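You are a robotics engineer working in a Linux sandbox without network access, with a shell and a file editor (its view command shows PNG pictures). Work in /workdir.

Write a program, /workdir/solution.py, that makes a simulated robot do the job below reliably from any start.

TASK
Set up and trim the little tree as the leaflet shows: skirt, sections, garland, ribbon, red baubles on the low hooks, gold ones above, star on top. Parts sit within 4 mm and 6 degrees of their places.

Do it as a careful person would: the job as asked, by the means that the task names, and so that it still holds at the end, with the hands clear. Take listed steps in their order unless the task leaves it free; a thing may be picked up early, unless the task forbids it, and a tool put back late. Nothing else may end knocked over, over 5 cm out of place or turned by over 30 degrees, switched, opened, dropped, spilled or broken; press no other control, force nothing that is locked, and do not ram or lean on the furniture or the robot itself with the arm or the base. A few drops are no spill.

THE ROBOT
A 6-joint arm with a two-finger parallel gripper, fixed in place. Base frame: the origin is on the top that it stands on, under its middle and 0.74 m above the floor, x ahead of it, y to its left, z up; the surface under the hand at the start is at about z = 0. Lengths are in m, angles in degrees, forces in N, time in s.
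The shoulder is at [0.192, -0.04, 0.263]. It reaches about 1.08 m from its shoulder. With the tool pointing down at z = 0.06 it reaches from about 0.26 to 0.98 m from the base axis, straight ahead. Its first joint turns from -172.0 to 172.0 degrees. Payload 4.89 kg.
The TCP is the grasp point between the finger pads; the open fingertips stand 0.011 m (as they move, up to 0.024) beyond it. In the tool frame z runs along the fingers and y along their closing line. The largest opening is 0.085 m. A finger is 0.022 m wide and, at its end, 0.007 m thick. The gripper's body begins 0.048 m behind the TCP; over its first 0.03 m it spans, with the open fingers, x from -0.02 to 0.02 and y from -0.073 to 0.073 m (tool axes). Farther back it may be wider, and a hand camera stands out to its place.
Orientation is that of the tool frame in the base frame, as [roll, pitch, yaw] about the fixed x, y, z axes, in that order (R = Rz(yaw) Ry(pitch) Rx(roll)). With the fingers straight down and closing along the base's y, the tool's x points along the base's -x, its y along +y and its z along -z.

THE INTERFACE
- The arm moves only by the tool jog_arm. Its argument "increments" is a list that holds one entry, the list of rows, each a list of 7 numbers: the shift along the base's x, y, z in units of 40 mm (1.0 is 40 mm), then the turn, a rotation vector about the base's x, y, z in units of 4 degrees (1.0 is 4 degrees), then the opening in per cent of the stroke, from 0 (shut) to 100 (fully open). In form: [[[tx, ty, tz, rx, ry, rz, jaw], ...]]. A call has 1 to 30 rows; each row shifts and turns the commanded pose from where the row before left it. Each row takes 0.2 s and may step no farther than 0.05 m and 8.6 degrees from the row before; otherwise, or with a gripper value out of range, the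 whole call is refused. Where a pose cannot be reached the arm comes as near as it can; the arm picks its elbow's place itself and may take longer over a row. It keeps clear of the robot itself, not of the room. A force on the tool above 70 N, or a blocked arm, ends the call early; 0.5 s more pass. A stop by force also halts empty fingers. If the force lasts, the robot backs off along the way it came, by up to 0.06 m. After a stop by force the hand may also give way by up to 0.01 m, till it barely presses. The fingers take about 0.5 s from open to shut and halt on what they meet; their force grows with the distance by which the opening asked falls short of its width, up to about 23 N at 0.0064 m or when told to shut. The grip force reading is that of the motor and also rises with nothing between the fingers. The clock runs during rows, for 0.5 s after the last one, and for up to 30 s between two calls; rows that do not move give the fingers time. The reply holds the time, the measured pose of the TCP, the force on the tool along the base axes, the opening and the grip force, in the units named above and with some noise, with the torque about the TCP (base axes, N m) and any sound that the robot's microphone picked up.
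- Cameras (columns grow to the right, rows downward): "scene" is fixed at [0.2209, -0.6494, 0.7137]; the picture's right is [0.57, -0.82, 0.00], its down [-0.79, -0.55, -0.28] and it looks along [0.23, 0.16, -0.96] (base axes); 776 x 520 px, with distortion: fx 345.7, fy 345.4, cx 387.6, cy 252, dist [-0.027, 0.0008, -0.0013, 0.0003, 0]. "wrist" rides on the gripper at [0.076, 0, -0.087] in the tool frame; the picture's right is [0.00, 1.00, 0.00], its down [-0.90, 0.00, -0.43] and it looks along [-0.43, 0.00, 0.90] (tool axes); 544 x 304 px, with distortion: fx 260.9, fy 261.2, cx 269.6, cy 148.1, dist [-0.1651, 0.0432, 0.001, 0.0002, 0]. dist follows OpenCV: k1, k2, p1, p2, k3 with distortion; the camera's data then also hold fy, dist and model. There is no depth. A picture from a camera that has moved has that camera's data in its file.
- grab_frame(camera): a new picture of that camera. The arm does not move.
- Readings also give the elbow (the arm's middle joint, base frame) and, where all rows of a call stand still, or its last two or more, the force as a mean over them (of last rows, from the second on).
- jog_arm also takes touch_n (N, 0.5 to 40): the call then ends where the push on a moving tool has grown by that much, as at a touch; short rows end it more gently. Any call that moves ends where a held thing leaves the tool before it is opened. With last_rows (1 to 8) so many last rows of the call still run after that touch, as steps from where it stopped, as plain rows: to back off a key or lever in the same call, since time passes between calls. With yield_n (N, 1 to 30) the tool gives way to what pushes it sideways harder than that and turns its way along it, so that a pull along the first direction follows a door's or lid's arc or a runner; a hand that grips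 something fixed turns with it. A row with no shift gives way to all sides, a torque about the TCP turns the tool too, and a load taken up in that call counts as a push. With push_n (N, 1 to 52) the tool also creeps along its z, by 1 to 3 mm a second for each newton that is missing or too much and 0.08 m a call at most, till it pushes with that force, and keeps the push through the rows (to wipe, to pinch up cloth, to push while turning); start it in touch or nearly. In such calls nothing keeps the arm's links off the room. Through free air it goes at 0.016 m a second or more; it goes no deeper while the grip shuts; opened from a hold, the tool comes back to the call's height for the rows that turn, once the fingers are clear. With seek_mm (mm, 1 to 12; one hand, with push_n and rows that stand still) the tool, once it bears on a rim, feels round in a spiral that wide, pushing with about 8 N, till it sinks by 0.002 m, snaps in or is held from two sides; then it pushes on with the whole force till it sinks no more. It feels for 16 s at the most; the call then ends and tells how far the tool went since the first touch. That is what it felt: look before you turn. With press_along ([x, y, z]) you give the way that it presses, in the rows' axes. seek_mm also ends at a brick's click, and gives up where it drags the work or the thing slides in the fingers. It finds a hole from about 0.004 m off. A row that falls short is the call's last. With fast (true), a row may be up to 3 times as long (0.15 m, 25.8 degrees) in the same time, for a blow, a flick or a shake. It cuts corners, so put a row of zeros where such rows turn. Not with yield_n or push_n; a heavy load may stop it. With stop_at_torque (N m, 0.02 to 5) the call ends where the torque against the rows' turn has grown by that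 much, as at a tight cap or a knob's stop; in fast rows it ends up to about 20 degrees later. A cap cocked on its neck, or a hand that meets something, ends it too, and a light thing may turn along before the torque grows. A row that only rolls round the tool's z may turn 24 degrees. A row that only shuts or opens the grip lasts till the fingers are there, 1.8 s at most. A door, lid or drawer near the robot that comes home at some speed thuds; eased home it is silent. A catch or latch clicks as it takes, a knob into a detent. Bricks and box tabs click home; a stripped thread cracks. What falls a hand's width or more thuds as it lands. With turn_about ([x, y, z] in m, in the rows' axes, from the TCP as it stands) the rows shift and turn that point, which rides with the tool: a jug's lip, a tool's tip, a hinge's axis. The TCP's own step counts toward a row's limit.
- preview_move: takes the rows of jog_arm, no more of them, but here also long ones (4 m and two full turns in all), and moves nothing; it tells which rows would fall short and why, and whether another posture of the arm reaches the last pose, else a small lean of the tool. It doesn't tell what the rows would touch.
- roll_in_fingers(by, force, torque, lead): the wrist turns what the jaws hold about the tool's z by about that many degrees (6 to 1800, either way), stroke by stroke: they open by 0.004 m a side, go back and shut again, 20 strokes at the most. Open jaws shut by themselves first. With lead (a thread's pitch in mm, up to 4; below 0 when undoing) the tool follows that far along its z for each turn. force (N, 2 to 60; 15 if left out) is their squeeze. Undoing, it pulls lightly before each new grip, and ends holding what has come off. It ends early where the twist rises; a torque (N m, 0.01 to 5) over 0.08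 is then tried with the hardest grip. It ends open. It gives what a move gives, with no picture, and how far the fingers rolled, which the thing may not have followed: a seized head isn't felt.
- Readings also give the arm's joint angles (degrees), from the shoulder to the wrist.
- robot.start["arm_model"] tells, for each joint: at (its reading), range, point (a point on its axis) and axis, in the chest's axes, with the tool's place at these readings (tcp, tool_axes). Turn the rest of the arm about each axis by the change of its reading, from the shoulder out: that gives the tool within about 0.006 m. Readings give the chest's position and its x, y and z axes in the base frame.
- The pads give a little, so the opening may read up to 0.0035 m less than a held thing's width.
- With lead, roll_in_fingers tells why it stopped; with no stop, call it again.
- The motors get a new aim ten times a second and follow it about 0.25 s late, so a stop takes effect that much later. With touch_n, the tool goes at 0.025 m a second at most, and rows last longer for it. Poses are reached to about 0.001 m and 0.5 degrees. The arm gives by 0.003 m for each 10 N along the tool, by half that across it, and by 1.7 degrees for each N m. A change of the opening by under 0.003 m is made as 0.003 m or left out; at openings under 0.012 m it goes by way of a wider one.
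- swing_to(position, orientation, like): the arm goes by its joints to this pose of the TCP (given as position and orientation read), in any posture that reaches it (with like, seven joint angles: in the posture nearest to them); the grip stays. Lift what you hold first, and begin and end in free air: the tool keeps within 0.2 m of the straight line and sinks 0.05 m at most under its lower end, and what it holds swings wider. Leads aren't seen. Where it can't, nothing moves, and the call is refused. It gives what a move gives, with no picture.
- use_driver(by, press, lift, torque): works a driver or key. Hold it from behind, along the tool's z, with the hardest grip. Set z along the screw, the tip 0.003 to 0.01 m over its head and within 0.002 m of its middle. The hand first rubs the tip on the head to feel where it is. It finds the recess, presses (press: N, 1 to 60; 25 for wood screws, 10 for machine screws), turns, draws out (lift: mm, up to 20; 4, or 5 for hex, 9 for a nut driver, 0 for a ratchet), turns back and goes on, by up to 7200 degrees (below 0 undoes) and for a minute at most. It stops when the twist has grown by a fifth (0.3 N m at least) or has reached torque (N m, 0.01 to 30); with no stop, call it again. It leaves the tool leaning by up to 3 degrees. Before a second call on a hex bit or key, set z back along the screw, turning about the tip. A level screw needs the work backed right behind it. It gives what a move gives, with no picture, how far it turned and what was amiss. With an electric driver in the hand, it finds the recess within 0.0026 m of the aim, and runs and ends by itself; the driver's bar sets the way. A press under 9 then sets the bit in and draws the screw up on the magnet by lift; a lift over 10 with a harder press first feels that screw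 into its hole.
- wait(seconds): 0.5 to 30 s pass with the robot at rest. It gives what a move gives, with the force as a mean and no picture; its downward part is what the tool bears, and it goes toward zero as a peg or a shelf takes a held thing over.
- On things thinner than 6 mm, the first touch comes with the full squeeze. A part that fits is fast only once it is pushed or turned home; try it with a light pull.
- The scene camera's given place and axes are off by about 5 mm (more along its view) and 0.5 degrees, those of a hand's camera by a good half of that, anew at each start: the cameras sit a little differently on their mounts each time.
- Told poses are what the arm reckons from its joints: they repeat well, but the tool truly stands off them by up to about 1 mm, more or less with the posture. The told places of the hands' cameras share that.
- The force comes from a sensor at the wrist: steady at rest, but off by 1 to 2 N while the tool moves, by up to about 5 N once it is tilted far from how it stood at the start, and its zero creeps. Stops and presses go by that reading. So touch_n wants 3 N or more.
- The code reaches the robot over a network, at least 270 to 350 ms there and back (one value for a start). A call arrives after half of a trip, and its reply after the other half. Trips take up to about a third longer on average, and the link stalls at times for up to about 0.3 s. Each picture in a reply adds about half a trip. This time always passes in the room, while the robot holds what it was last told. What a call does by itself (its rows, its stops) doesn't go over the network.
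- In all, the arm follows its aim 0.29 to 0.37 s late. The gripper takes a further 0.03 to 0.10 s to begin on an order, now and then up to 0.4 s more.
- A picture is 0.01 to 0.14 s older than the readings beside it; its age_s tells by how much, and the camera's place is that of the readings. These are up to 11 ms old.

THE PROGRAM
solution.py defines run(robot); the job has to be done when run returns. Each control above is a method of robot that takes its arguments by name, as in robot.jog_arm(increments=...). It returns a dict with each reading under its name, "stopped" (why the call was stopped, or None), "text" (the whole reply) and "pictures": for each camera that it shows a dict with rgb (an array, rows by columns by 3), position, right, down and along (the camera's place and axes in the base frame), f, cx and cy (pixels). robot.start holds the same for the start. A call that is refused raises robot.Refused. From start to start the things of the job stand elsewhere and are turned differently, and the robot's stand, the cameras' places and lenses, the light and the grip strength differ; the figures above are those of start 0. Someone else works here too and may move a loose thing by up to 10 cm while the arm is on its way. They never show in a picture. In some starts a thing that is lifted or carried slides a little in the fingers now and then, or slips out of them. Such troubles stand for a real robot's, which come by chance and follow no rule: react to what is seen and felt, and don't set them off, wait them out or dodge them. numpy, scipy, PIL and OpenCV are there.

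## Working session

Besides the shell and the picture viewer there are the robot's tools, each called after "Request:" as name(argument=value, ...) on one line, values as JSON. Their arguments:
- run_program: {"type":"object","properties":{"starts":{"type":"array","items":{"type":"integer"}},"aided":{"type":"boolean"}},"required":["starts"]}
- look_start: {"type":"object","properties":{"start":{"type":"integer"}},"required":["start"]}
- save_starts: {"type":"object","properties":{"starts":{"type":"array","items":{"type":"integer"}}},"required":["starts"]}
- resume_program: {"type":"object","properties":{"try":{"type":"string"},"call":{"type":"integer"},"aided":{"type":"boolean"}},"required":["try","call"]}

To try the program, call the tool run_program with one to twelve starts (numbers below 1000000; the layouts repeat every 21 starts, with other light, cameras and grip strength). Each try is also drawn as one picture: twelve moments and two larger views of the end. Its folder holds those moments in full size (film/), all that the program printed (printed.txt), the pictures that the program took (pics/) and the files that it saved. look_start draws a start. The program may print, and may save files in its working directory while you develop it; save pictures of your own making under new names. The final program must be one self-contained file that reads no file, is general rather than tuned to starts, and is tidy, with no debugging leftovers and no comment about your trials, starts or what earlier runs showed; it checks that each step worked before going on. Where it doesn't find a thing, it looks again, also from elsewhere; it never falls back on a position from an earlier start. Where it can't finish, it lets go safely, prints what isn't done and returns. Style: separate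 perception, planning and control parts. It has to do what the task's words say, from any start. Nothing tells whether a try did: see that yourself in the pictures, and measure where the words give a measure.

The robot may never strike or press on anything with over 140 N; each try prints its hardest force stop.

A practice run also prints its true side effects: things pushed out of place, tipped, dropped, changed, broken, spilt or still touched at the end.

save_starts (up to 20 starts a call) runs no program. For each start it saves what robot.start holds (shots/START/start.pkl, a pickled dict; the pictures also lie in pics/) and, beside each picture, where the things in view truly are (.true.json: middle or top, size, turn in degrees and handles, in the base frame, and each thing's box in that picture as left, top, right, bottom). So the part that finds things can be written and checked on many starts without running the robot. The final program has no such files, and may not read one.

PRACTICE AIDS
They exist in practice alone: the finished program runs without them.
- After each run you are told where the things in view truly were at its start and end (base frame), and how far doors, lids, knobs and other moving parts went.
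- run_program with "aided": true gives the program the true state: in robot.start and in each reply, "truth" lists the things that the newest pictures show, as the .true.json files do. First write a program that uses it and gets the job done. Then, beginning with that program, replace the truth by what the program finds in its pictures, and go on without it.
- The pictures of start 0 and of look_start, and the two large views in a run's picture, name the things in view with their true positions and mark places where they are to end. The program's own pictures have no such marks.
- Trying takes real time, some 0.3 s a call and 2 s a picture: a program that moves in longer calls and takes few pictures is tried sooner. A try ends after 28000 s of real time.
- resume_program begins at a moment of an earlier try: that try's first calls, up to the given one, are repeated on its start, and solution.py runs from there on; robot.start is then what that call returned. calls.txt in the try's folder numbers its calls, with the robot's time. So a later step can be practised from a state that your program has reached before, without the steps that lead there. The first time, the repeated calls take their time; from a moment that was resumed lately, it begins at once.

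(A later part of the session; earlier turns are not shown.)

```bash
cd /workdir; cat src/50_worker.py
```

```text
class Worker:
    """Moves the hand among the things of the scene, looks at them, and takes and carries them."""

    def __init__(self, robot):
        self.arm = Arm(robot)
        self.scene = Scene()
        self.camera = Camera()
        self.ground = 0.0      # nothing is planned below this height
        self.carried = None    # the part in the hand
        self.planned = self.grip = None    # how it was to be gripped, and how it is; then half the retreat will do
        self.origin = None     # where it rested before
        self.spent = set()     # pairs of part and grip that have failed

    # --- Moving ---

    def obstacles(self, *without):
        parts = [part for part in self.scene.parts.values() if part is not self.carried and part not in without]
        return Obstacles(parts, self.scene.tray, self.scene.leaflet, self.ground)

    @property
    def load(self):
        return self.carried and load_spheres(self.carried.kind, self.grip.held)

    def check_hold(self):
        """Raises a failure if the carried part has left the fingers."""
        part = self.carried
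        if part and self.arm.gap < EMPTY_GAP:
            part.frame, part.astray, self.carried = upright((self.arm.pose @ self.grip.held).p * [1, 1, 0]), True, None
            raise Failure(f"the {part.name} slipped out of the fingers")

    @property
    def gap(self):
        """The widest that the fingers will be on the next move."""
        return self.arm.gap if self.carried else max(self.arm.gap, self.arm.opening)

    def pace(self, way):
        """The length of the rows along a way. They are short where there is little room, since the arm cuts corners."""
        room = clearances(way, self.gap, self.obstacles(), self.load)
        return np.clip(1.6 * ndimage.minimum_filter1d(room, 3), 0.005, 0.04)

    def go(self, way, step=None):
        """Runs along a way through free air, and checks that the hand and its load have arrived."""
        arm = self.arm
        arrived = arm.follow(way, step or self.pace(way))
        if not arrived or np.linalg.norm(arm.pose.p - way[-1].p) > 0.0012:
            arm.rest()
        arm.reckon()
        self.check_hold()
        if not arrived or np.linalg.norm(arm.pose.p - way[-1].p) > 0.003:
            raise Failure("the hand was held up on its way")

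    def feel(self, pose, force, step=0.0015):
        """Creeps to a pose. If it meets something, tells how far short of the pose the hand is then."""
        met = self.arm.feel(pose, force, step)
        self.check_hold()
        short = float(np.linalg.norm(self.arm.pose.p - pose.p))
        return short if met or short > 0.003 else 0.0

    def way_to(self, goal, then=()):
        """A clear way that the robot agrees to, with the poses that are to follow it; None if there is none."""
        ways = clear_ways(self.arm.pose, goal, self.gap, self.obstacles(), self.load)
        return next((way for way in islice(ways, 5) if self.arm.can_follow(way, then)), None)

    def withdraw(self):
        """Takes the hand a little away from whatever it is near."""
        self.arm.reckon()
        ways = withdrawing_ways(self.arm.pose, self.arm.gap, self.obstacles(), self.load)
        if way := next(filter(self.arm.can_follow, ways), None):
            self.feel(way[-1], 10, 0.005)
            self.arm.reckon()

    def push(self, point, direction, distance):
        """Pushes a light thing, by about this distance, with the side of the shut fingers till they are at the point."""
        self.arm.opening = 0.0
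        for stroke in pushing_ways(point, direction, distance + 0.008, self.obstacles()):
            way = self.way_to(stroke[0], stroke[1:])
            if way:
                self.go(way)
                if not self.feel(stroke[-2], 5, 0.003):
                    self.feel(stroke[-1], 6, 0.0007)
                return self.go(stroke[-2::-1], 0.006)
        raise Failure("there is no room to push")

    # --- Looking ---

    def look(self):
        return View(self.arm.picture(), self.arm.pose, self.arm.gap, self.camera)

    def look_from(self, poses):
        way = next(filter(None, map(self.way_to, poses[:24:3])), None)
        if way is None:
            raise Failure("there is no place to look from")
        self.go(way)
        return self.look()

    def look_at(self, target, distance, yaw=0.0, lean=FROM_ABOVE, keep_yaw=False):
        loose_yaw = None if keep_yaw else self.arm.pose.yaw
        return self.look_from(viewing_poses(np.array(target), distance, yaw, lean, self.obstacles(), loose_yaw))

    def look_round(self, part, distance, count):
        """Slanting views of a loose part from different sides."""
        poses, views = slanting_poses(part.middle, distance, self.arm.pose.yaw, self.obstacles(), self.obstacles(part)), []
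        while len(views) < count:
            views.append(self.look_from(poses))
            poses = [pose for pose in poses if np.linalg.norm(pose(CAMERA_AT) - views[-1].eye.p) > 0.6 * distance]
        return views

    def overview(self, yaw, x=0.33):
        return [self.look_at([x, y, 0], 0.48, yaw, -10, True) for y in (-0.8, -0.45, -0.1)]

    def survey(self):
        """Finds the leaflet and the kit from high up, and calibrates the camera on the stand."""
        scene, stand = self.scene, self.scene.parts["stand"]
        self.go([self.arm.pose.raised(max(0.0, 0.37 - self.arm.pose.p[2]))])
        self.ground = LEAFLET_HEIGHT * np.cos(np.radians(LEAFLET_LEAN)) - 0.02
        for yaw, x in ((180, 0.33), (90, 0.25), (-90, 0.4)):
            views = self.overview(yaw, x)
            if scene.spot_kit(views):
                break
        for sideways in ((-0.55, -0.75), (-0.9, -0.7, -0.5), (-0.6, -0.4, -0.2)):
            scene.leaflet = scene.leaflet or find_leaflet([self.look_at([0.05, y, 0.08], 0.5, 0, 15, True) for y in sideways])
        if scene.leaflet is None or any(part.frame is None for part in scene.parts.values()):
            raise Failure("the leaflet or some of the kit is not to be seen")
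        self.ground = 0.0
        for _ in range(3):
            close = [self.look_at(stand.frame.p, 0.25, yaw, 0, True) for yaw in (0, 90, 180, -120)]
            if calibrate([(stand, close)] + [(part, views) for part in scene.of_kind("skirt", "garland")]) > LEAST_SHARE["stand"]:
                stand.fitted = True
                scene.spot_kit(views)
                return
            self.locate(stand)
        raise Failure("the stand cannot be measured")

    def locate(self, part):
        """Measures a loose part from close by. Where it is no longer in its place, it is sought further afield."""
        for _ in range(4):
            before = part.middle
            if not self.sight(part):
                self.search(part)
            elif np.linalg.norm(part.middle - before) < 0.02:
                return
        raise Failure(f"the {part.name} cannot be made out")

    def sight(self, part):
        """Looks for a loose part about where it was. Tells whether it was found."""
        scene, before = self.scene, part.middle
        distance = 0.19 if part.kind in TRINKETS else 0.2 + 1.1 * part.shape.radius
        if part.seat is not None:
            if not scene.spot_tray([self.look_at(scene.tray.p, 0.26)], scene.tray.p, 0.13):
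                return False
            if not part.astray or np.linalg.norm(part.middle - before) > 0.005:
                return True
        elif not part.astray:
            if part.kind in TRINKETS or scene.spot_level(part, [self.look_at(part.frame.p, distance)], before, 0.13):
                return True
        views = self.look_round(part, distance, 3)
        if part.seat is not None and scene.refine(part, views):
            return True
        part.seat = None
        return scene.spot_fallen(part, views, before, 0.13, closely=True)

    def search(self, part):
        """Seeks a loose part, or the tray that it is in: round its last place, under the tree and all over the table."""
        scene, foot = self.scene, self.scene.parts["stand"].frame.p

        def spot(views, *where):
            return scene.spot_tray(views, *where) if part.seat is not None else scene.spot_fallen(part, views, *where)

        if spot(self.look_round(part, 0.38, 2), part.middle, 0.25):
            return
        for yaw in range(0, 360, 90) if part.kind in TRINKETS else ():
            if spot([self.look_at(foot + 0.08 * heading(yaw), 0.3, yaw + side, 30) for side in (-25, 25)], foot, 0.25):
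                return
        if not any(spot(self.overview(yaw), *EVERYWHERE) for yaw in (180, 90)):
            raise Failure(f"the {part.name} is not to be found")

    # --- Handling ---

    def choose_grip(self, part, grips, entries):
        """A grip with which the part can be taken, carried and set in its place, and the way to it; None if there is none."""
        obstacles = self.obstacles(part)
        grips = [grip for grip in grips if (part, grip) not in self.spent] or grips
        for _, grip in rank_grips(part, grips, entries, obstacles, 10):
            hand = part.frame @ grip.hand
            taking = [hand] + leaving_poses(part, hand)
            self.arm.opening = grip.opening
            way = self.way_to(hand.backed(APPROACH), taking)
            for entry in rank_entries(entries, grip, obstacles, hand)[:3 * bool(way)]:
                placing = placing_poses(entry, grip)
                carrying = next(clear_ways(taking[-1], placing[0], grip.width, obstacles, load_spheres(part.kind, grip.held)), None)
                if carrying and self.arm.can_follow(way + taking + carrying, placing):
                    return grip, way
        return None

    def take(self, part, choice):
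        """Grips a part, lifts it and measures how it sits in the hand."""
        if choice is None:
            raise Failure(f"there is no way to grip the {part.name}")
        arm, (grip, way) = self.arm, choice
        try:
            self.go(way)
            short = self.close_on(part, grip)
        except Failure:
            part.astray = True
            self.spent.add((part, grip))
            raise
        self.carried, self.origin = part, part.frame
        self.planned, self.grip = grip, replace(grip, hand=grip.hand.backed(short), retreat=grip.retreat / 2)
        leaving = leaving_poses(part, arm.aim)
        part.seat, part.hook, part.fitted = None, None, False
        self.go(leaving, 0.006)
        self.gauge()

    def close_on(self, part, grip):
        """Looks once more, goes in and shuts the fingers. Tells how far short of the planned grip they are."""
        if not self.scene.refine(part, [self.look()]):
            raise Failure(f"the {part.name} is not where it was")
        hand = part.frame @ grip.hand
        if self.feel(hand.backed(0.02), 5, 0.004) or (short := self.feel(hand, 5)) > 0.005:
            raise Failure(f"the hand met something on its way to the {part.name}")
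        self.arm.grip(0)
        if not self.arm.holds(grip.width):
            self.arm.grip(grip.opening)
            raise Failure(f"the fingers missed the {part.name}")
        return short

    def gauge(self):
        """Measures how the carried part sits in the hand."""
        part = self.carried
        if not self.arm.holds(self.grip.width):
            raise Failure(f"the {part.name} has shifted in the fingers")
        fix = measure_held(self.look(), part.kind, self.grip.held)
        if convincing(fix, part.kind):
            self.grip = replace(self.grip, hand=fix.frame.inverse())

    def hand_for(self, frame):
        return frame @ self.grip.hand

    def carry(self, entries):
        """Carries the part to the start of the first of these entries that can be reached."""
        for entry in entries[:6]:
            placing = placing_poses(entry, self.grip)
            if way := self.way_to(placing[0], placing[1:]):
                self.go(way)
                return entry
        raise Failure(f"there is no way to carry the {self.carried.name}")

    def bring(self, ranked_entries):
        """Carries the part to an entry that is still clear once it is known how the part sits in the hand there."""
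        for _ in range(3):
            entry = self.carry(ranked_entries())
            self.gauge()
            placing = placing_poses(entry, self.grip)
            if clearances(placing, self.grip.release, self.obstacles()).min() > -0.005 and self.arm.can_follow(placing):
                return entry
        raise Failure(f"there is no room to set the {self.carried.name} in")

    def fetch(self, part, choice, entries):
        """Takes a part and brings it to the best of these entries."""
        self.take(part, choice)
        return self.bring(lambda: rank_entries(entries, self.grip, self.obstacles(), self.arm.pose))

    def let_go(self, sink=0.0):
        """Opens the fingers and draws them back. With sink, they first loosen and let the part slide that far down."""
        part, arm = self.carried, self.arm
        self.check_hold()
        part.frame, part.astray, self.carried = arm.pose @ self.grip.held, True, None
        if sink:
            arm.grip(self.grip.width + 0.003)
            self.feel(arm.aim.raised(-sink), 5)
        arm.grip(self.grip.release)
        try:
            self.go([arm.aim.backed(self.planned.retreat)], 0.008)
        except Failure:
            self.withdraw()

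    def put_back(self):
        """Sets the carried part down where it was taken or, if there is no way there, under the hand."""
        above = self.origin.raised(0.03)
        way = self.way_to(self.hand_for(above)) or self.way_to(above @ self.planned.hand)
        if way:
            self.go(way)
        self.feel(self.arm.pose.raised(-self.arm.pose.p[2]), 5)
        self.let_go()
```

```bash
cd /workdir; cat src/55_job.py; cat dev/x.py dev/drop.py /tmp/d.py dev/off.py dev/ed.py dev/sum.sh
```

```text
class Job(Worker):
    """The steps of the leaflet."""
    ORDER = ("stand", "skirt", "large", "garland", "middle", "ribbon", "small", "red", "gold", "star")
    RING_SLACK = 0.002         # a ring that lies further off the trunk's axis is pushed to the middle
    HOOK_SLACK = 2.5           # a section that is turned by less counts as not turned
    ANGLE_SLACK = 4.5          # a bauble that leans further, or a star that is turned further, is put on again

    def __init__(self, robot):
        super().__init__(robot)
        self.tried = Counter()     # how often each pair of bauble and hook has been taken up

    @property
    def tree(self):
        """The foot of the tree, turned like the large section."""
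        return upright(self.scene.parts["stand"].frame.p * [1, 1, 0], self.scene.parts["large"].frame.yaw)

    def next_kind(self):
        return next((kind for kind in self.ORDER if not all(part.fitted for part in self.scene.of_kind(kind))), None)

    def build(self):
        """Works through the steps, taking each up again after a trouble."""
        tries, troubled = Counter(), False
        while kind := self.next_kind():
            tries[kind] += 1
            if tries[kind] > 4 + 3 * len(self.scene.of_kind(kind)):
                raise Failure("the same step keeps failing")
            try:
                if troubled:
                    self.free_hand()
                    self.check_tree()
                self.fit(kind)
                troubled = False
            except Failure as trouble:
                print(f"Trouble: {trouble}.")
                troubled = True

    def fit(self, kind):
        part = self.scene.of_kind(kind)[0]
        if kind == "stand":
            self.survey()
        elif kind in BAUBLES:
            self.hang(kind)
        elif kind in RINGS:
            self.lay_ring(part)
        elif kind == "star":
            self.align_hooks()
            self.check_baubles()
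            self.crown(part)
        else:
            self.stack(part)

    def free_hand(self):
        self.withdraw()
        if self.carried:
            self.put_back()

    def stand_back(self):
        """Leaves the hand empty and well clear of the tree."""
        with suppress(Failure):
            self.free_hand()
        if self.scene.parts["stand"].fitted:
            with suppress(Failure):
                self.look_at(self.tree(0.2 * UP), 0.45, 90, 20)

    # --- Checks ---

    def check_tree(self):
        """Takes note if the tree has been moved."""
        for _ in range(2 * self.scene.parts["stand"].fitted):
            if not self.scene.spot_tree([self.look_at(self.tree.p, 0.36, yaw, 25, True) for yaw in (0, 180)]):
                return

    def check_place(self, part, view=None):
        """Makes sure that a part is in its place on the tree, in a view at hand or else from several sides."""
        part.fitted = (view is not None and self.scene.confirm(part, view)) or any(
            self.scene.confirm(part, self.look_at(*stance)) for stance in checking_views(part, self.tree.p))
        if not part.fitted:
            part.astray, part.hook = True, None
            raise Failure(f"the {part.name} is not in its place")

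    def check_bauble(self, part):
        """Makes sure that a bauble hangs on its hook, which may have turned with its section. Tells how far it leans."""
        section = self.scene.parts[TIER[part.kind]]
        view = self.look_at(*checking_views(part, self.tree.p)[0])
        part.fitted = self.scene.confirm(part, view)
        if not part.fitted:
            self.measure_hooks(part.hook, section)
            view = self.look_at(*checking_views(part, self.tree.p)[0])
            self.check_place(part, view)
        return measure_lean(view, part.kind, hung_frame(section, part.hook))

    def check_baubles(self):
        for part in sorted(self.scene.of_kind(*BAUBLES), key=lambda part: bearing(part.frame.p - self.tree.p)):
            self.check_bauble(part)

    def measure_hooks(self, hook, *sections):
        """Measures how sections on the tree are turned, looking at a hook of the first one. A turn is checked by a new look."""
        for _ in range(3):
            notch, outward = hook_notch(sections[0], hook)
            view, before = self.look_at(notch, 0.22, bearing(outward), 5), [section.frame.yaw for section in sections]
            for section in sections:
                self.check_place(section, view)
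                for part in self.scene.hung_on(section):
                    part.frame = hung_frame(section, part.hook)
            if all(abs(wrap(section.frame.yaw - yaw)) < self.HOOK_SLACK for section, yaw in zip(sections, before)):
                return

    # --- Steps ---

    def bring_to_tree(self, part):
        scene, tree = self.scene, self.tree
        self.locate(part)
        if part.kind == "large":
            tree = min((upright(tree.p, yaw) for yaw in np.arange(0, 90, 10.0)),
                       key=lambda tree: trimming_cost(tree, scene.of_kind(*TRINKETS), scene.tray, scene.leaflet))
        if part.frame.on_table:
            scene.places.append(part.frame.p)
        grips, entries = grips_for(part.kind), stacking_entries(part.kind, tree)
        choice = self.choose_grip(part, grips, entries)
        if choice is None and part.kind == "star":
            self.shift(part, entries)
            self.locate(part)
            choice = self.choose_grip(part, grips, entries)
        return self.fetch(part, choice, entries)

    def stack(self, part):
        """Slides a part on to the peg of the one below. Where it meets the peg's top, it is measured anew and tried aside."""
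        entry, hover = self.bring_to_tree(part), part.shape.sleeve + 0.012
        self.go([self.hand_for(entry[0])], 0.005)
        for shift in [*np.zeros((2, 3)), *(0.004 * heading(np.arange(0, 360, 60)))]:
            seated = self.hand_for(entry[-1]).shifted(shift)
            self.go([seated.raised(hover)], 0.005)
            short = self.feel(seated.raised(-0.012), 12) - 0.012
            if -0.0055 < short < 0.013:
                break
            self.go([Frame(self.arm.pose.p + (hover - short) * UP, seated.R)], 0.005)
            if short < 0:
                raise Failure(f"there is nothing under the {part.name}")
            self.gauge()
        else:
            raise Failure(f"the {part.name} does not slide home")
        self.let_go(self.grip.sink + short * (short > 0.003))
        part.frame = upright(self.tree(part.shape.seat * UP), part.frame.yaw)
        self.check_place(part)

    def crown(self, star):
        """Sets the star on top, in line with the hooks."""
        for _ in range(3):
            self.stack(star)
            if abs(wrap(star.frame.yaw - self.tree.yaw, 90)) < self.ANGLE_SLACK:
                return

    def lay_ring(self, part):
        """Lays a ring round the trunk, and pushes it to the middle if it has settled aside."""
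        entry = self.bring_to_tree(part)
        seated = self.hand_for(entry[-1])
        self.go([self.hand_for(entry[0]), seated.raised(0.01)], 0.01)
        self.feel(seated, 4)
        self.let_go()
        part.frame = upright(self.tree(part.shape.seat * UP), part.frame.yaw)
        radius, height = RING_RIM[part.kind]
        off = self.ring_offset(part)
        for _ in range(3):
            if np.linalg.norm(off) > self.RING_SLACK:
                self.push(self.tree.p + radius * unit(off) + (part.shape.seat + height) * UP, -unit(off), np.linalg.norm(off))
                off = self.ring_offset(part)
        if np.linalg.norm(off) > 0.0035:
            raise Failure(f"the {part.name} does not stay in the middle")
        part.fitted = True

    def ring_offset(self, part):
        """How far a ring lies off the tree's axis, as seen from opposite sides."""
        for yaws in ((0, 180), (90, -90)):
            views = [self.look_at(part.frame.p, 0.16 + part.shape.radius, yaw, 0, True) for yaw in yaws]
            if self.scene.confirm(part, *views):
                return (part.middle - self.tree.p) * [1, 1, 0]
        part.astray = True
        raise Failure(f"the {part.name} is not in its place")

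    def hang(self, kind):
        """Hangs one more bauble of a kind, straight. One that cannot be taken the right way is first set down elsewhere."""
        scene, section = self.scene, self.scene.parts[TIER[kind]]
        loose = [part for part in scene.of_kind(kind) if not part.fitted]
        for part in loose:
            if part.hook is not None:
                return self.check_bauble(part)
            if part.astray:
                self.locate(part)
        free = [k for k in range(4) if k not in [part.hook for part in scene.hung_on(section)]]
        _, part, hook = min(plan_hanging(loose, section, free, self.obstacles(*loose)),
                            key=lambda option: option[0] + 1.5 * self.tried[option[1:]])
        self.tried[part, hook] += 1
        self.measure_hooks(hook, section)
        self.locate(part)
        entries = hanging_entries(section, hook)
        choice = self.choose_grip(part, hanging_grips(part, entries, self.obstacles(part)), entries)
        if choice is None:
            return self.shift(part, entries)
        for _ in range(3):
            self.take(part, choice)
            self.hook_on(section, hook)
            choice = abs(self.check_bauble(part)) > self.ANGLE_SLACK and self.choose_grip(part, grips_for(kind), entries)
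            if not choice:
                return

    def hook_on(self, section, hook):
        """Puts the carried bauble on a hook."""
        part = self.carried
        entry = self.bring(lambda: eased_entries(hanging_entries(section, hook), self.grip, self.planned, self.obstacles()))
        threading = [self.hand_for(frame) for frame in entry]
        try:
            self.go(threading, 0.004)
            self.let_go()
        finally:
            if self.carried:
                self.go(threading[1::-1], 0.004)
            else:
                part.frame, part.hook = hung_frame(section, hook), hook

    def shift(self, part, entries):
        """Sets a bauble or the star down where it can be taken for one of these entries."""
        scene = self.scene
        pockets = [scene.tray(pocket) for pocket in free_pockets([other for other in scene.in_pockets if other is not part])]
        for rests in resting_entries(part, pockets, scene.places, entries, self.obstacles(part)):
            if choice := self.choose_grip(part, spare_grips(part), rests):
                break
        else:
            raise Failure(f"there is no way to grip the {part.name}")
        rest = self.fetch(part, choice, rests)
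        self.go([self.hand_for(rest[0])], 0.005)
        self.feel(self.hand_for(rest[-1].raised(-0.008)), 4)
        self.let_go()

    def align_hooks(self):
        """Turns the middle section by one of its hooks till these stand over those of the large one."""
        large, middle = self.scene.parts["large"], self.scene.parts["middle"]
        for pushes in range(4):
            hook = round((45 - middle.frame.yaw) / 90) % 4
            self.measure_hooks(hook, middle, large)
            off = wrap(middle.frame.yaw - large.frame.yaw, 90)
            if abs(off) < self.HOOK_SLACK or pushes == 3:
                return
            yaw = middle.frame.yaw + 90 * hook - off
            radius, direction = middle.shape.hook + 0.012, heading(yaw - 90 * np.sign(off))
            self.push(middle.frame.p + radius * heading(yaw) + 0.005 * UP - 0.0013 * direction, direction, radius * np.radians(abs(off)))


def run(robot):
    job = Job(robot)
    try:
        job.build()
    except Failure as trouble:
        print(f"Giving up: {trouble}.")
    job.stand_back()
    undone = [part.name for part in job.scene.parts.values() if not part.fitted]
    print("Not in place: " + ", ".join(undone) + "." if undone else "The tree is set up and trimmed.")

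# ---- dev instrumentation ----
import pickle, sys, time, traceback
_log=open('log.txt','w')
def log(*a): _log.write(' '.join(map(str,a))+'\n'); _log.flush()
_print=print
def print(*a): log('PRINT',*a); _print(*a)
np.set_printoptions(precision=4,suppress=True,linewidth=220)
ZC={'large':0.0465,'middle':0.0435,'small':0.0495,'garland':0.005,'red':0.028,'gold':0.028,'skirt':0.022,'ribbon':0.009,'star':0.039,'stand':0.047}
class D: n=0; job=None; truth=[]; seen={}; final={}
def _err(kind,frame):
    if kind=='fallen star': kind='star'
    if kind in ('ball','loop') and D.truth:
        c=frame(0.028*UP); t=min([t for t in D.truth if 'mini' in t['name']] or D.truth,key=lambda t:np.linalg.norm(t['centre']-c))
        return 'err %.0f %.0f %.0f tilt %.0f/%.0f'%(*(1000*(c-t['centre'])),frame.tilt,t['tilt'])
    if kind not in ZC or not D.truth: return ''
    c=frame(ZC[kind]*UP); T=sorted([t for t in D.truth if kind in t['name'].split()],key=lambda t:np.linalg.norm(t['centre']-c))
    if not T: return 'unseen'
    t=T[0]; return 'err %.0f %.0f %.0f y%.0f tilt %.0f/%.0f'%(*(1000*(c-t['centre'])),wrap(frame.yaw-t['yaw'],KINDS[kind].period or 1e-9),frame.tilt,t['tilt'])
def _picture(self):
    r=self.robot.grab_frame(camera='wrist'); d=dict(r['pictures']['wrist']); l=self.reading; j=D.job
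    st=[f.name for f in traceback.extract_stack() if f.name not in ('_picture','look','look_at','look_from','look_round','<listcomp>','<genexpr>','<lambda>','wrapped')][-2:]
    D.truth=r.get('truth') or []
    d.update(truth=D.truth,tcp=l['position'],ori=l['orientation'],gap=l['finger_gap'],held=(j.grip.held.p,j.grip.held.R) if j.carried else None,carried=j.carried and j.carried.name,
        mount=(j.camera.mount.p,j.camera.mount.R),white=j.camera.white,tray=j.scene.tray and (j.scene.tray.p,j.scene.tray.R),
        parts={n:(p.kind,p.frame and p.frame.p,p.frame and p.frame.R,p.fitted) for n,p in j.scene.parts.items()})
    D.n+=1; tag=f'p{D.n:03d}_{D.cur}_'+'_'.join(st); pickle.dump(d,open(tag+'.pkl','wb')); log('  #',tag,'t',l['t'],'hand',np.round(self.pose.p,3),np.round(hand_angles(self.pose)))
    for t in D.truth:
        if 'bauble' in t['name']: continue
        o=D.seen.get(t['name']); c=np.array([*t['centre'],t['yaw']]); D.seen[t['name']]=c
        if o is not None and (np.linalg.norm((o-c)[:3])>0.0025 or abs(wrap((o-c)[3]))>2.5) and D.cur not in t['name']: log('   !! MOVED',tag,t['name'],np.round((c-o)*[1e3,1e3,1e3,1]),t.get('tilt'))
    for t in D.truth:
        if 'bauble' in t['name'] and t['centre'][2]>0.045 and D.cur in ('star','final'): D.final[(t['name'],round(t['centre'][0],2),round(t['centre'][1],2))]=t['tilt']
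    return r['pictures']['wrist']
Arm.picture=_picture; D.cur='survey'
def _wrap(owner,name,after=None,before=None):
    f=owner[name] if isinstance(owner,dict) else getattr(owner,name)
    def wrapped(*a,**k):
        if before: before(*a,**k)
        r=f(*a,**k)
        if after: after(r,*a,**k)
        return r
    if isinstance(owner,dict): owner[name]=wrapped
    else: setattr(owner,name,wrapped)
G=globals()
def _conv(r,fix,kind):
    if fix is None: log('     fix',kind,'None'); return
    key=(id(fix),fix.hits)
    if D.__dict__.get('last')==key: return
    D.last=key; inhand=D.job.carried is not None and D.job.carried.kind==kind
    f=D.job.arm.pose@fix.frame if inhand else fix.frame
    ch=''
    if inhand: d=D.job.grip.hand@fix.frame; ch='change %s %s'%(np.round(1000*d.p,1),np.round(Rotation.from_matrix(d.R).as_rotvec(degrees=True),1))
    log('     fix',kind,'OK' if r else '!!NO','%.2f/%.0f'%(fix.share,fix.sought),np.round(f.p,4),'yaw %.1f tilt %.1f'%(f.yaw,f.tilt),_err(kind,f),ch)
_wrap(G,'convincing',_conv)
_wrap(G,'calibrate',lambda r,s:log('mount',D.job.camera.mount.p,Rotation.from_matrix(D.job.camera.mount.R).as_rotvec(degrees=True),'share %.2f'%r,_err('stand',s[0][0].frame)))
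_wrap(G,'find_leaflet',lambda r,v:log('leaflet',r and (r.p,r.yaw)))
_wrap(G,'measure_hanging',lambda r,v,k,h:log('     hung %.2f'%r.share,np.round(1000*(h.inverse()@r.frame)([0,0,0.014])-[0,0,14],1),'lat %.1f'%np.degrees((h.inverse()@r.frame).R[0,2]),_err(k,r.frame)))
def _cur(name): D.cur=name.split()[0]; log('==',name,'t',D.job.arm.reading['t'],'cpu %.0f'%time.process_time())
_wrap(Job,'fit',before=lambda s,k:_cur(k)); _wrap(Job,'stand_back',before=lambda s:_cur('final')); _wrap(Job,'shift',before=lambda s,p,e:log('NOTE shift',p.name))
_wrap(Job,'ring_offset',lambda r,s,p:log('   ring off',np.round(1000*r,1)))
_wrap(Worker,'push',before=lambda s,p,d,l:log('NOTE push',D.cur,'%.1f'%(1000*l)))
_wrap(Worker,'check_hold',before=lambda s:s.carried and s.arm.gap<EMPTY_GAP and log('NOTE slip at',s.arm.pose.p,'from',s.origin.p))
_wrap(Worker,'choose_grip',lambda r,s,p,*a:log('   grip',p.name,'None') if r is None else log('   grip',p.name,np.round(hand_angles(r[0].hand)),'world',np.round(hand_angles(p.frame@r[0].hand))))
def _jog(r,s,poses,**o):
    l=s.reading
    if not r or o: log('     jog',o,'t',l['t'],l['position'],'left',np.round(1000*(poses[-1].p-s.pose.p),1),'F',l['wrist_force'],'gap',l['finger_gap'],str(l['stopped'])[:70])
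_wrap(Arm,'jog',_jog)
_wrap(Arm,'can_follow',lambda r,s,p,*a: r or log('     !! preview refused',np.round(p[-1].p,3)))
_wrap(Job,'__init__',lambda r,s,robot:setattr(D,'job',s))
_run=run
def run(robot):
    try: _run(robot)
    except Exception: log(traceback.format_exc()); raise
    finally: log('FINAL bauble tilts',list(D.final.values())); log('END t',D.job.arm.reading['t'],'cpu %.0f'%time.process_time())
_wrap(G,'measure_lean',lambda r,v,k,h:log('NOTE lean' if abs(r)>3 else '     lean','%.1f'%r,_err(k,h)))
_wrap(Arm,'grip',lambda r,s,o: o==0 and log('     shut to',s.gap))
# ---- dev: injected drops ----
class DR: todo=None; rng=None
def _bring_drop(s,entries):
    if DR.rng is None:
        DR.rng=np.random.default_rng(int(abs(s.scene.parts['stand'].frame.p[0]*1e7))); DR.todo=DROPS(DR.rng); log('NOTE drops',DR.todo)
    k=s.carried.kind
    if k not in DR.todo or not entries or (k in BAUBLES and DR.rng.random()<0.4 and sum(p.fitted for p in s.scene.of_kind(k))<3): return
    DR.todo.remove(k); way=s.way_to(placing_poses(entries[0],s.grip)[0])
    if not way: return
    f=DR.rng.uniform(*SPAN); s.go(way[:1+int(f*(len(way)-1))]); log('NOTE drop',s.carried.name,'%.2f'%f,(s.arm.pose@s.grip.held).p,'tree',s.tree.p[:2])
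    s.arm.grip(s.arm.gap+0.015); s.arm.rest(); s.arm.grip(0); s.check_hold()
_wrap(Worker,'carry',before=_bring_drop)
SPAN=(0.05,0.7)
def DROPS(rng): return ['red','gold','star']
exec(open('/workdir/dev/pl.py').read())
import re
class FakeArm:
    def __init__(s,hand,gap): s.pose=s.aim=hand; s.gap=s.opening=gap
    def can_follow(s,*a): return True
def job_at(run,n=-1):
    fs=sorted(glob.glob(f'/workdir/runs/{run}/p*.pkl')); n=n if n>0 else len(fs)+1+n
    P,tray,hand,held,d=state(run,n)
    j=Job.__new__(Job); j.scene=Scene(); j.camera=Camera(Frame(*d['mount']),d['white']); j.ground=0; j.carried=None; j.spent=set(); j.tried=Counter(); j.arm=FakeArm(hand,d['gap'])
    l=[x for x in open(f'/workdir/runs/{run}/log.txt') if x.startswith('leaflet (')][0]; v=[float(x) for x in re.findall(r'-?\d+\.\d*',l)]; j.scene.leaflet=upright(v[:3],v[3]); j.scene.tray=tray
    for k,p in P.items():
        q=j.scene.parts[k]; q.frame,q.fitted=p.frame,p.fitted
        if q.seat is not None and np.linalg.norm((tray@q.seat).p-q.frame.p)>0.004: q.seat=None
        if q.kind in BAUBLES and q.fitted: q.hook=int(np.argmin([np.linalg.norm(hung_frame(P[TIER[q.kind]],h).p-q.frame.p) for h in range(4)]))
    P0=state(run,10)[0]; j.scene.places=[P0[k].frame.p for k in ('skirt',)+SECTIONS+RINGS if P[k].fitted]
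    j.held=held; j.d=d
    return j
def sub(p,a,b):
    p='/workdir/src/'+[f for f in __import__('os').listdir('/workdir/src') if f.startswith(p)][0]
    s=open(p).read(); assert s.count(a)==1,(p,a,s.count(a)); open(p,'w').write(s.replace(a,b))
#!/bin/bash
# compact log summary
for d in "$@"; do echo "## $d"; grep -E "PRINT|NOTE|!!|Error|line [0-9]+|END|hanging|FINAL" $d/log.txt | sed -e 's/  */ /g' | cut -c1-150; done
```

```bash
cd /workdir; ls runs | cut -c1-3 | uniq -c | tr '\n' ' '; echo; for d in runs/*; do if [ -f $d/log.txt ] && ! grep -q "NOTE drop" $d/log.txt; then grep -H -E "slipped|shifted in|NOTE slip" $d/log.txt | sed -e 's/  */ /g' -e 's#runs/##' -e 's#/log.txt##' | cut -c1-140; fi; done
```

```text
      1 002       1 003       1 004       1 005       1 006       1 007       1 008       1 009       1 010       1 011       1 012       4 013       1 014       6 015       1 016       1 017       1 018       4 019       1 020       1 021       1 022      12 023       4 024       6 025       1 026       1 027       4 028       4 029       1 030       1 031       6 032       8 033       1 034       1 035       1 036       1 037       6 038      10 039      10 040       2 042       8 043 
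014_start1:PRINT Trouble: the ribbon slipped out of the fingers.
015_start2:PRINT Trouble: the ribbon slipped out of the fingers.
019_start0:PRINT Trouble: the skirt slipped out of the fingers.
019_start0:PRINT Trouble: the skirt slipped out of the fingers.
023_start23:PRINT Giving up: the skirt slipped out of the fingers.
023_start27:PRINT Trouble: the skirt slipped out of the fingers.
023_start33:PRINT Trouble: the ribbon slipped out of the fingers.
024_start27:PRINT Trouble: the large section has shifted in the fingers.
025_start14:NOTE slip at [ 0.3267 -0.5089 0.2794] from [ 0.2537 -0.069 0. ]
025_start14:PRINT Trouble: the ribbon slipped out of the fingers.
025_start26:NOTE slip at [ 0.4279 -0.3648 0.2304] from [ 0.4322 -0.28 0. ]
025_start26:PRINT Trouble: the middle section slipped out of the fingers.
033_start48:NOTE slip at [ 0.2294 -0.364 0.0932] from [ 0.1513 -0.3926 0.0053]
033_start48:PRINT Trouble: the gold bauble 2 slipped out of the fingers.
033_start56:NOTE slip at [ 0.2891 -0.3488 0.0632] from [ 0.2624 -0.3548 0.0051]
033_start56:PRINT Trouble: the red bauble 2 slipped out of the fingers.
033_start56:NOTE slip at [ 0.3703 -0.6339 0.0856] from [ 0.2651 -0.263 0.0052]
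033_start56:PRINT Trouble: the red bauble 4 slipped out of the fingers.
033_start61:NOTE slip at [ 0.2466 -0.0365 0.0525] from [ 0.2843 -0.0466 -0. ]
033_start61:PRINT Trouble: the ribbon slipped out of the fingers.
038_start56:NOTE slip at [ 0.3365 -0.8464 0.2009] from [ 0.3418 -0.9079 0. ]
038_start56:PRINT Trouble: the large section slipped out of the fingers.
039_start62:NOTE slip at [ 0.2875 -0.2356 0.1489] from [ 0.2166 -0.1646 0.01 ]
039_start62:PRINT Trouble: the star slipped out of the fingers.
039_start63:PRINT Trouble: the middle section has shifted in the fingers.
039_start63:NOTE slip at [ 0.42 -0.2761 0.1369] from [ 0.4204 -0.2765 -0. ]
039_start63:PRINT Trouble: the middle section slipped out of the fingers.
039_start67:NOTE slip at [ 0.3621 -0.5637 0.1788] from [ 0.422 -0.6402 -0. ]
039_start67:PRINT Trouble: the skirt slipped out of the fingers.
039_start67:PRINT Trouble: the middle section has shifted in the fingers.
039_start70:NOTE slip at [ 0.3294 -0.8354 0.2033] from [ 0.3241 -0.9254 -0. ]
039_start70:PRINT Trouble: the large section slipped out of the fingers.
039_start70:NOTE slip at [ 0.379 -0.0902 0.1288] from [ 0.3039 -0.0137 -0. ]
039_start70:PRINT Trouble: the ribbon slipped out of the fingers.
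039_start70:NOTE slip at [ 0.4652 -0.5603 0.0628] from [ 0.1539 -0.3403 0.0051]
039_start70:PRINT Trouble: the red bauble 2 slipped out of the fingers.
```

```bash
cd /workdir; cat dev/pl.py; cat dev/mk.sh; nproc; df -h /workdir | tail -1
```

```text
exec(open('/workdir/dev/lib.py').read())
import sys,time
sys.path.insert(0,'/workdir/dev')
import sheet as _sh
RUNS=['011_start1','013_start0','013_start4','013_start13','013_start14']
def files(run,pat): return sorted(glob.glob(f'/workdir/runs/{run}/p*{pat}*.pkl'))
def mkview(f,cam):
    d=pickle.load(open(f,'rb'))
    hand=Frame(np.array(d['tcp']),Rotation.from_euler('xyz',d['ori'],degrees=True).as_matrix())
    v=View(d,hand,d['gap'],cam); v.name=f.split('/')[-1][:-4]; v.gap=d['gap']
    v.parts={n:Part(n,k,None if p is None else Frame(p,R),fitted=ft) for n,(k,p,R,ft) in d.get('parts',{}).items()}
    v.held=None if d.get('held') is None else Frame(*d['held'])
    v.truth=d.get('truth') or []
    return v
def draw(v,items,scale=2,mask=False,gamma=0.8):
    im=(255*(v.data['rgb'][:,:,::-1]/255.)**gamma).astype(np.uint8)
    if mask: im[np.isnan(v.cues[0])]=im[np.isnan(v.cues[0])]//2+np.array([100,0,100],np.uint8)
    im=cv2.resize(im,None,fx=scale,fy=scale,interpolation=cv2.INTER_CUBIC)
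    for o,f in items:
        g=v.eye.inverse()@f; _,px,_=v.contour(o,g.p,g.R)
        for u in px:
            if np.all(np.abs(u)<2000): cv2.circle(im,tuple(int(round(c*16)) for c in (u+0.5)*scale-0.5),14,(255,255,0),-1,cv2.LINE_AA,4)
    cv2.putText(im,v.name,(4,14),0,0.5,(255,0,255),1)
    return im
def show(ims,cols=3,out='/workdir/view/a.png'): _sh.sheet(ims,out,cols,1.0)
MOUNTS=pickle.load(open('/workdir/dev/mounts.pkl','rb'))
_cams={}
def camera(run):
    if run not in _cams:
        c=_cams[run]=Camera(nudge(MOUNTS[run][0])); mkview(files(run,'002')[0],c)
    return _cams[run]
def views(run,*pats): return [mkview(f,camera(run)) for p in pats for f in files(run,p)]
def rectify(v,frame,ex,ey,o,xr,yr,res=0.0004,gamma=0.7,grid=0.02,zf=None):
    xs=np.arange(xr[0],xr[1],res); ys=np.arange(yr[1],yr[0],-res)
    X=np.asarray(o)+xs[None,:,None]*np.asarray(ex)+ys[:,None,None]*np.asarray(ey)
    if zf: X[...,2]=zf(np.hypot(X[...,0],X[...,1]))
    uv=v.pixels((v.eye.inverse()@frame)(X)).astype(np.float32)
    im=cv2.remap(v.data['rgb'][:,:,::-1].copy(),uv[...,0],uv[...,1],cv2.INTER_CUBIC)
    im=(255*(im/255.)**gamma).astype(np.uint8); ov=im.copy()
    for x in np.arange(np.ceil(xr[0]/grid)*grid,xr[1],grid):
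        c=int(round((x-xr[0])/res)); cv2.line(ov,(c,0),(c,im.shape[0]),(255,255,0),1)
        for i in (im,ov): cv2.putText(i,f'{x*1000:.0f}',(c+2,12),0,0.35,(255,0,0),1)
    for y in np.arange(np.ceil(yr[0]/grid)*grid,yr[1],grid):
        r=int(round((yr[1]-y)/res)); cv2.line(ov,(0,r),(im.shape[1],r),(255,255,0),1)
        for i in (im,ov): cv2.putText(i,f'{y*1000:.0f}',(2,r-2),0,0.35,(0,0,255),1)
    return cv2.addWeighted(im,0.75,ov,0.25,0)
def load(f):
    d=pickle.load(open(f,'rb')); v=mkview(f,Camera(Frame(*d['mount']),d['white'])); v.carried=d['carried']; v.tray=d['tray'] and Frame(*d['tray']); v.run=f.split('/')[-2]; return v
def loads(runs,pat): return [load(f) for f in sorted(glob.glob(f'/workdir/runs/{runs}/p*{pat}.pkl'))]
ZC={'large':0.0465,'middle':0.0435,'small':0.0495,'garland':0.005,'red':0.028,'gold':0.028,'skirt':0.022,'ribbon':0.009,'star':0.039,'stand':0.047}
def true_of(v,kind,near=None):
    T=[t for t in v.truth if kind in t['name'].split()]
    if near is not None: T.sort(key=lambda t:np.linalg.norm(t['centre']-near))
    if not T: return None,None
    return upright(np.array(T[0]['centre'])-ZC[kind]*UP,T[0]['yaw']),T[0]
def state(run,n):
    d=pickle.load(open(glob.glob(f'/workdir/runs/{run}/p{n:03d}*')[0],'rb'))
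    P={n:Part(n,k,Frame(p,R),fitted=f) for n,(k,p,R,f) in d['parts'].items()}
    hand=Frame(np.array(d['tcp']),Rotation.from_euler('xyz',d['ori'],degrees=True).as_matrix())
    return P,Frame(*d['tray']),hand,d['held'] and Frame(*d['held']),d
def slacks(poses):
    p,R=stacked(poses); a,l=solve_arm(p,R); near,far=arm_spheres(*l); h=placed_spheres(hand_spheres(STROKE),p,R)
    o=dict(joint=0.003*np.minimum(a-JOINT_LOW,JOINT_HIGH-a).min(1),mast=mast_room(p,*l),hf=sphere_clearance(h,far)-0.01,hc=sphere_clearance(h,COLUMN)-0.012,nc=sphere_clearance(near,COLUMN)-0.024,hp=box_clearance(*PLATE,h)-0.002,ap=box_clearance(*PLATE,np.concatenate([near,far[:,:4]],1))-0.025)
    return {k:np.round(1000*v).astype(int).tolist() for k,v in o.items() if v.min()<0.02},np.round(a[[0,3,-1]]).astype(int).tolist()
#!/bin/bash
cd /workdir; cat src/*.py "$@" > solution.py; python3 -m py_compile solution.py
2
/dev/vda        252G   11G   71G  14% /
```

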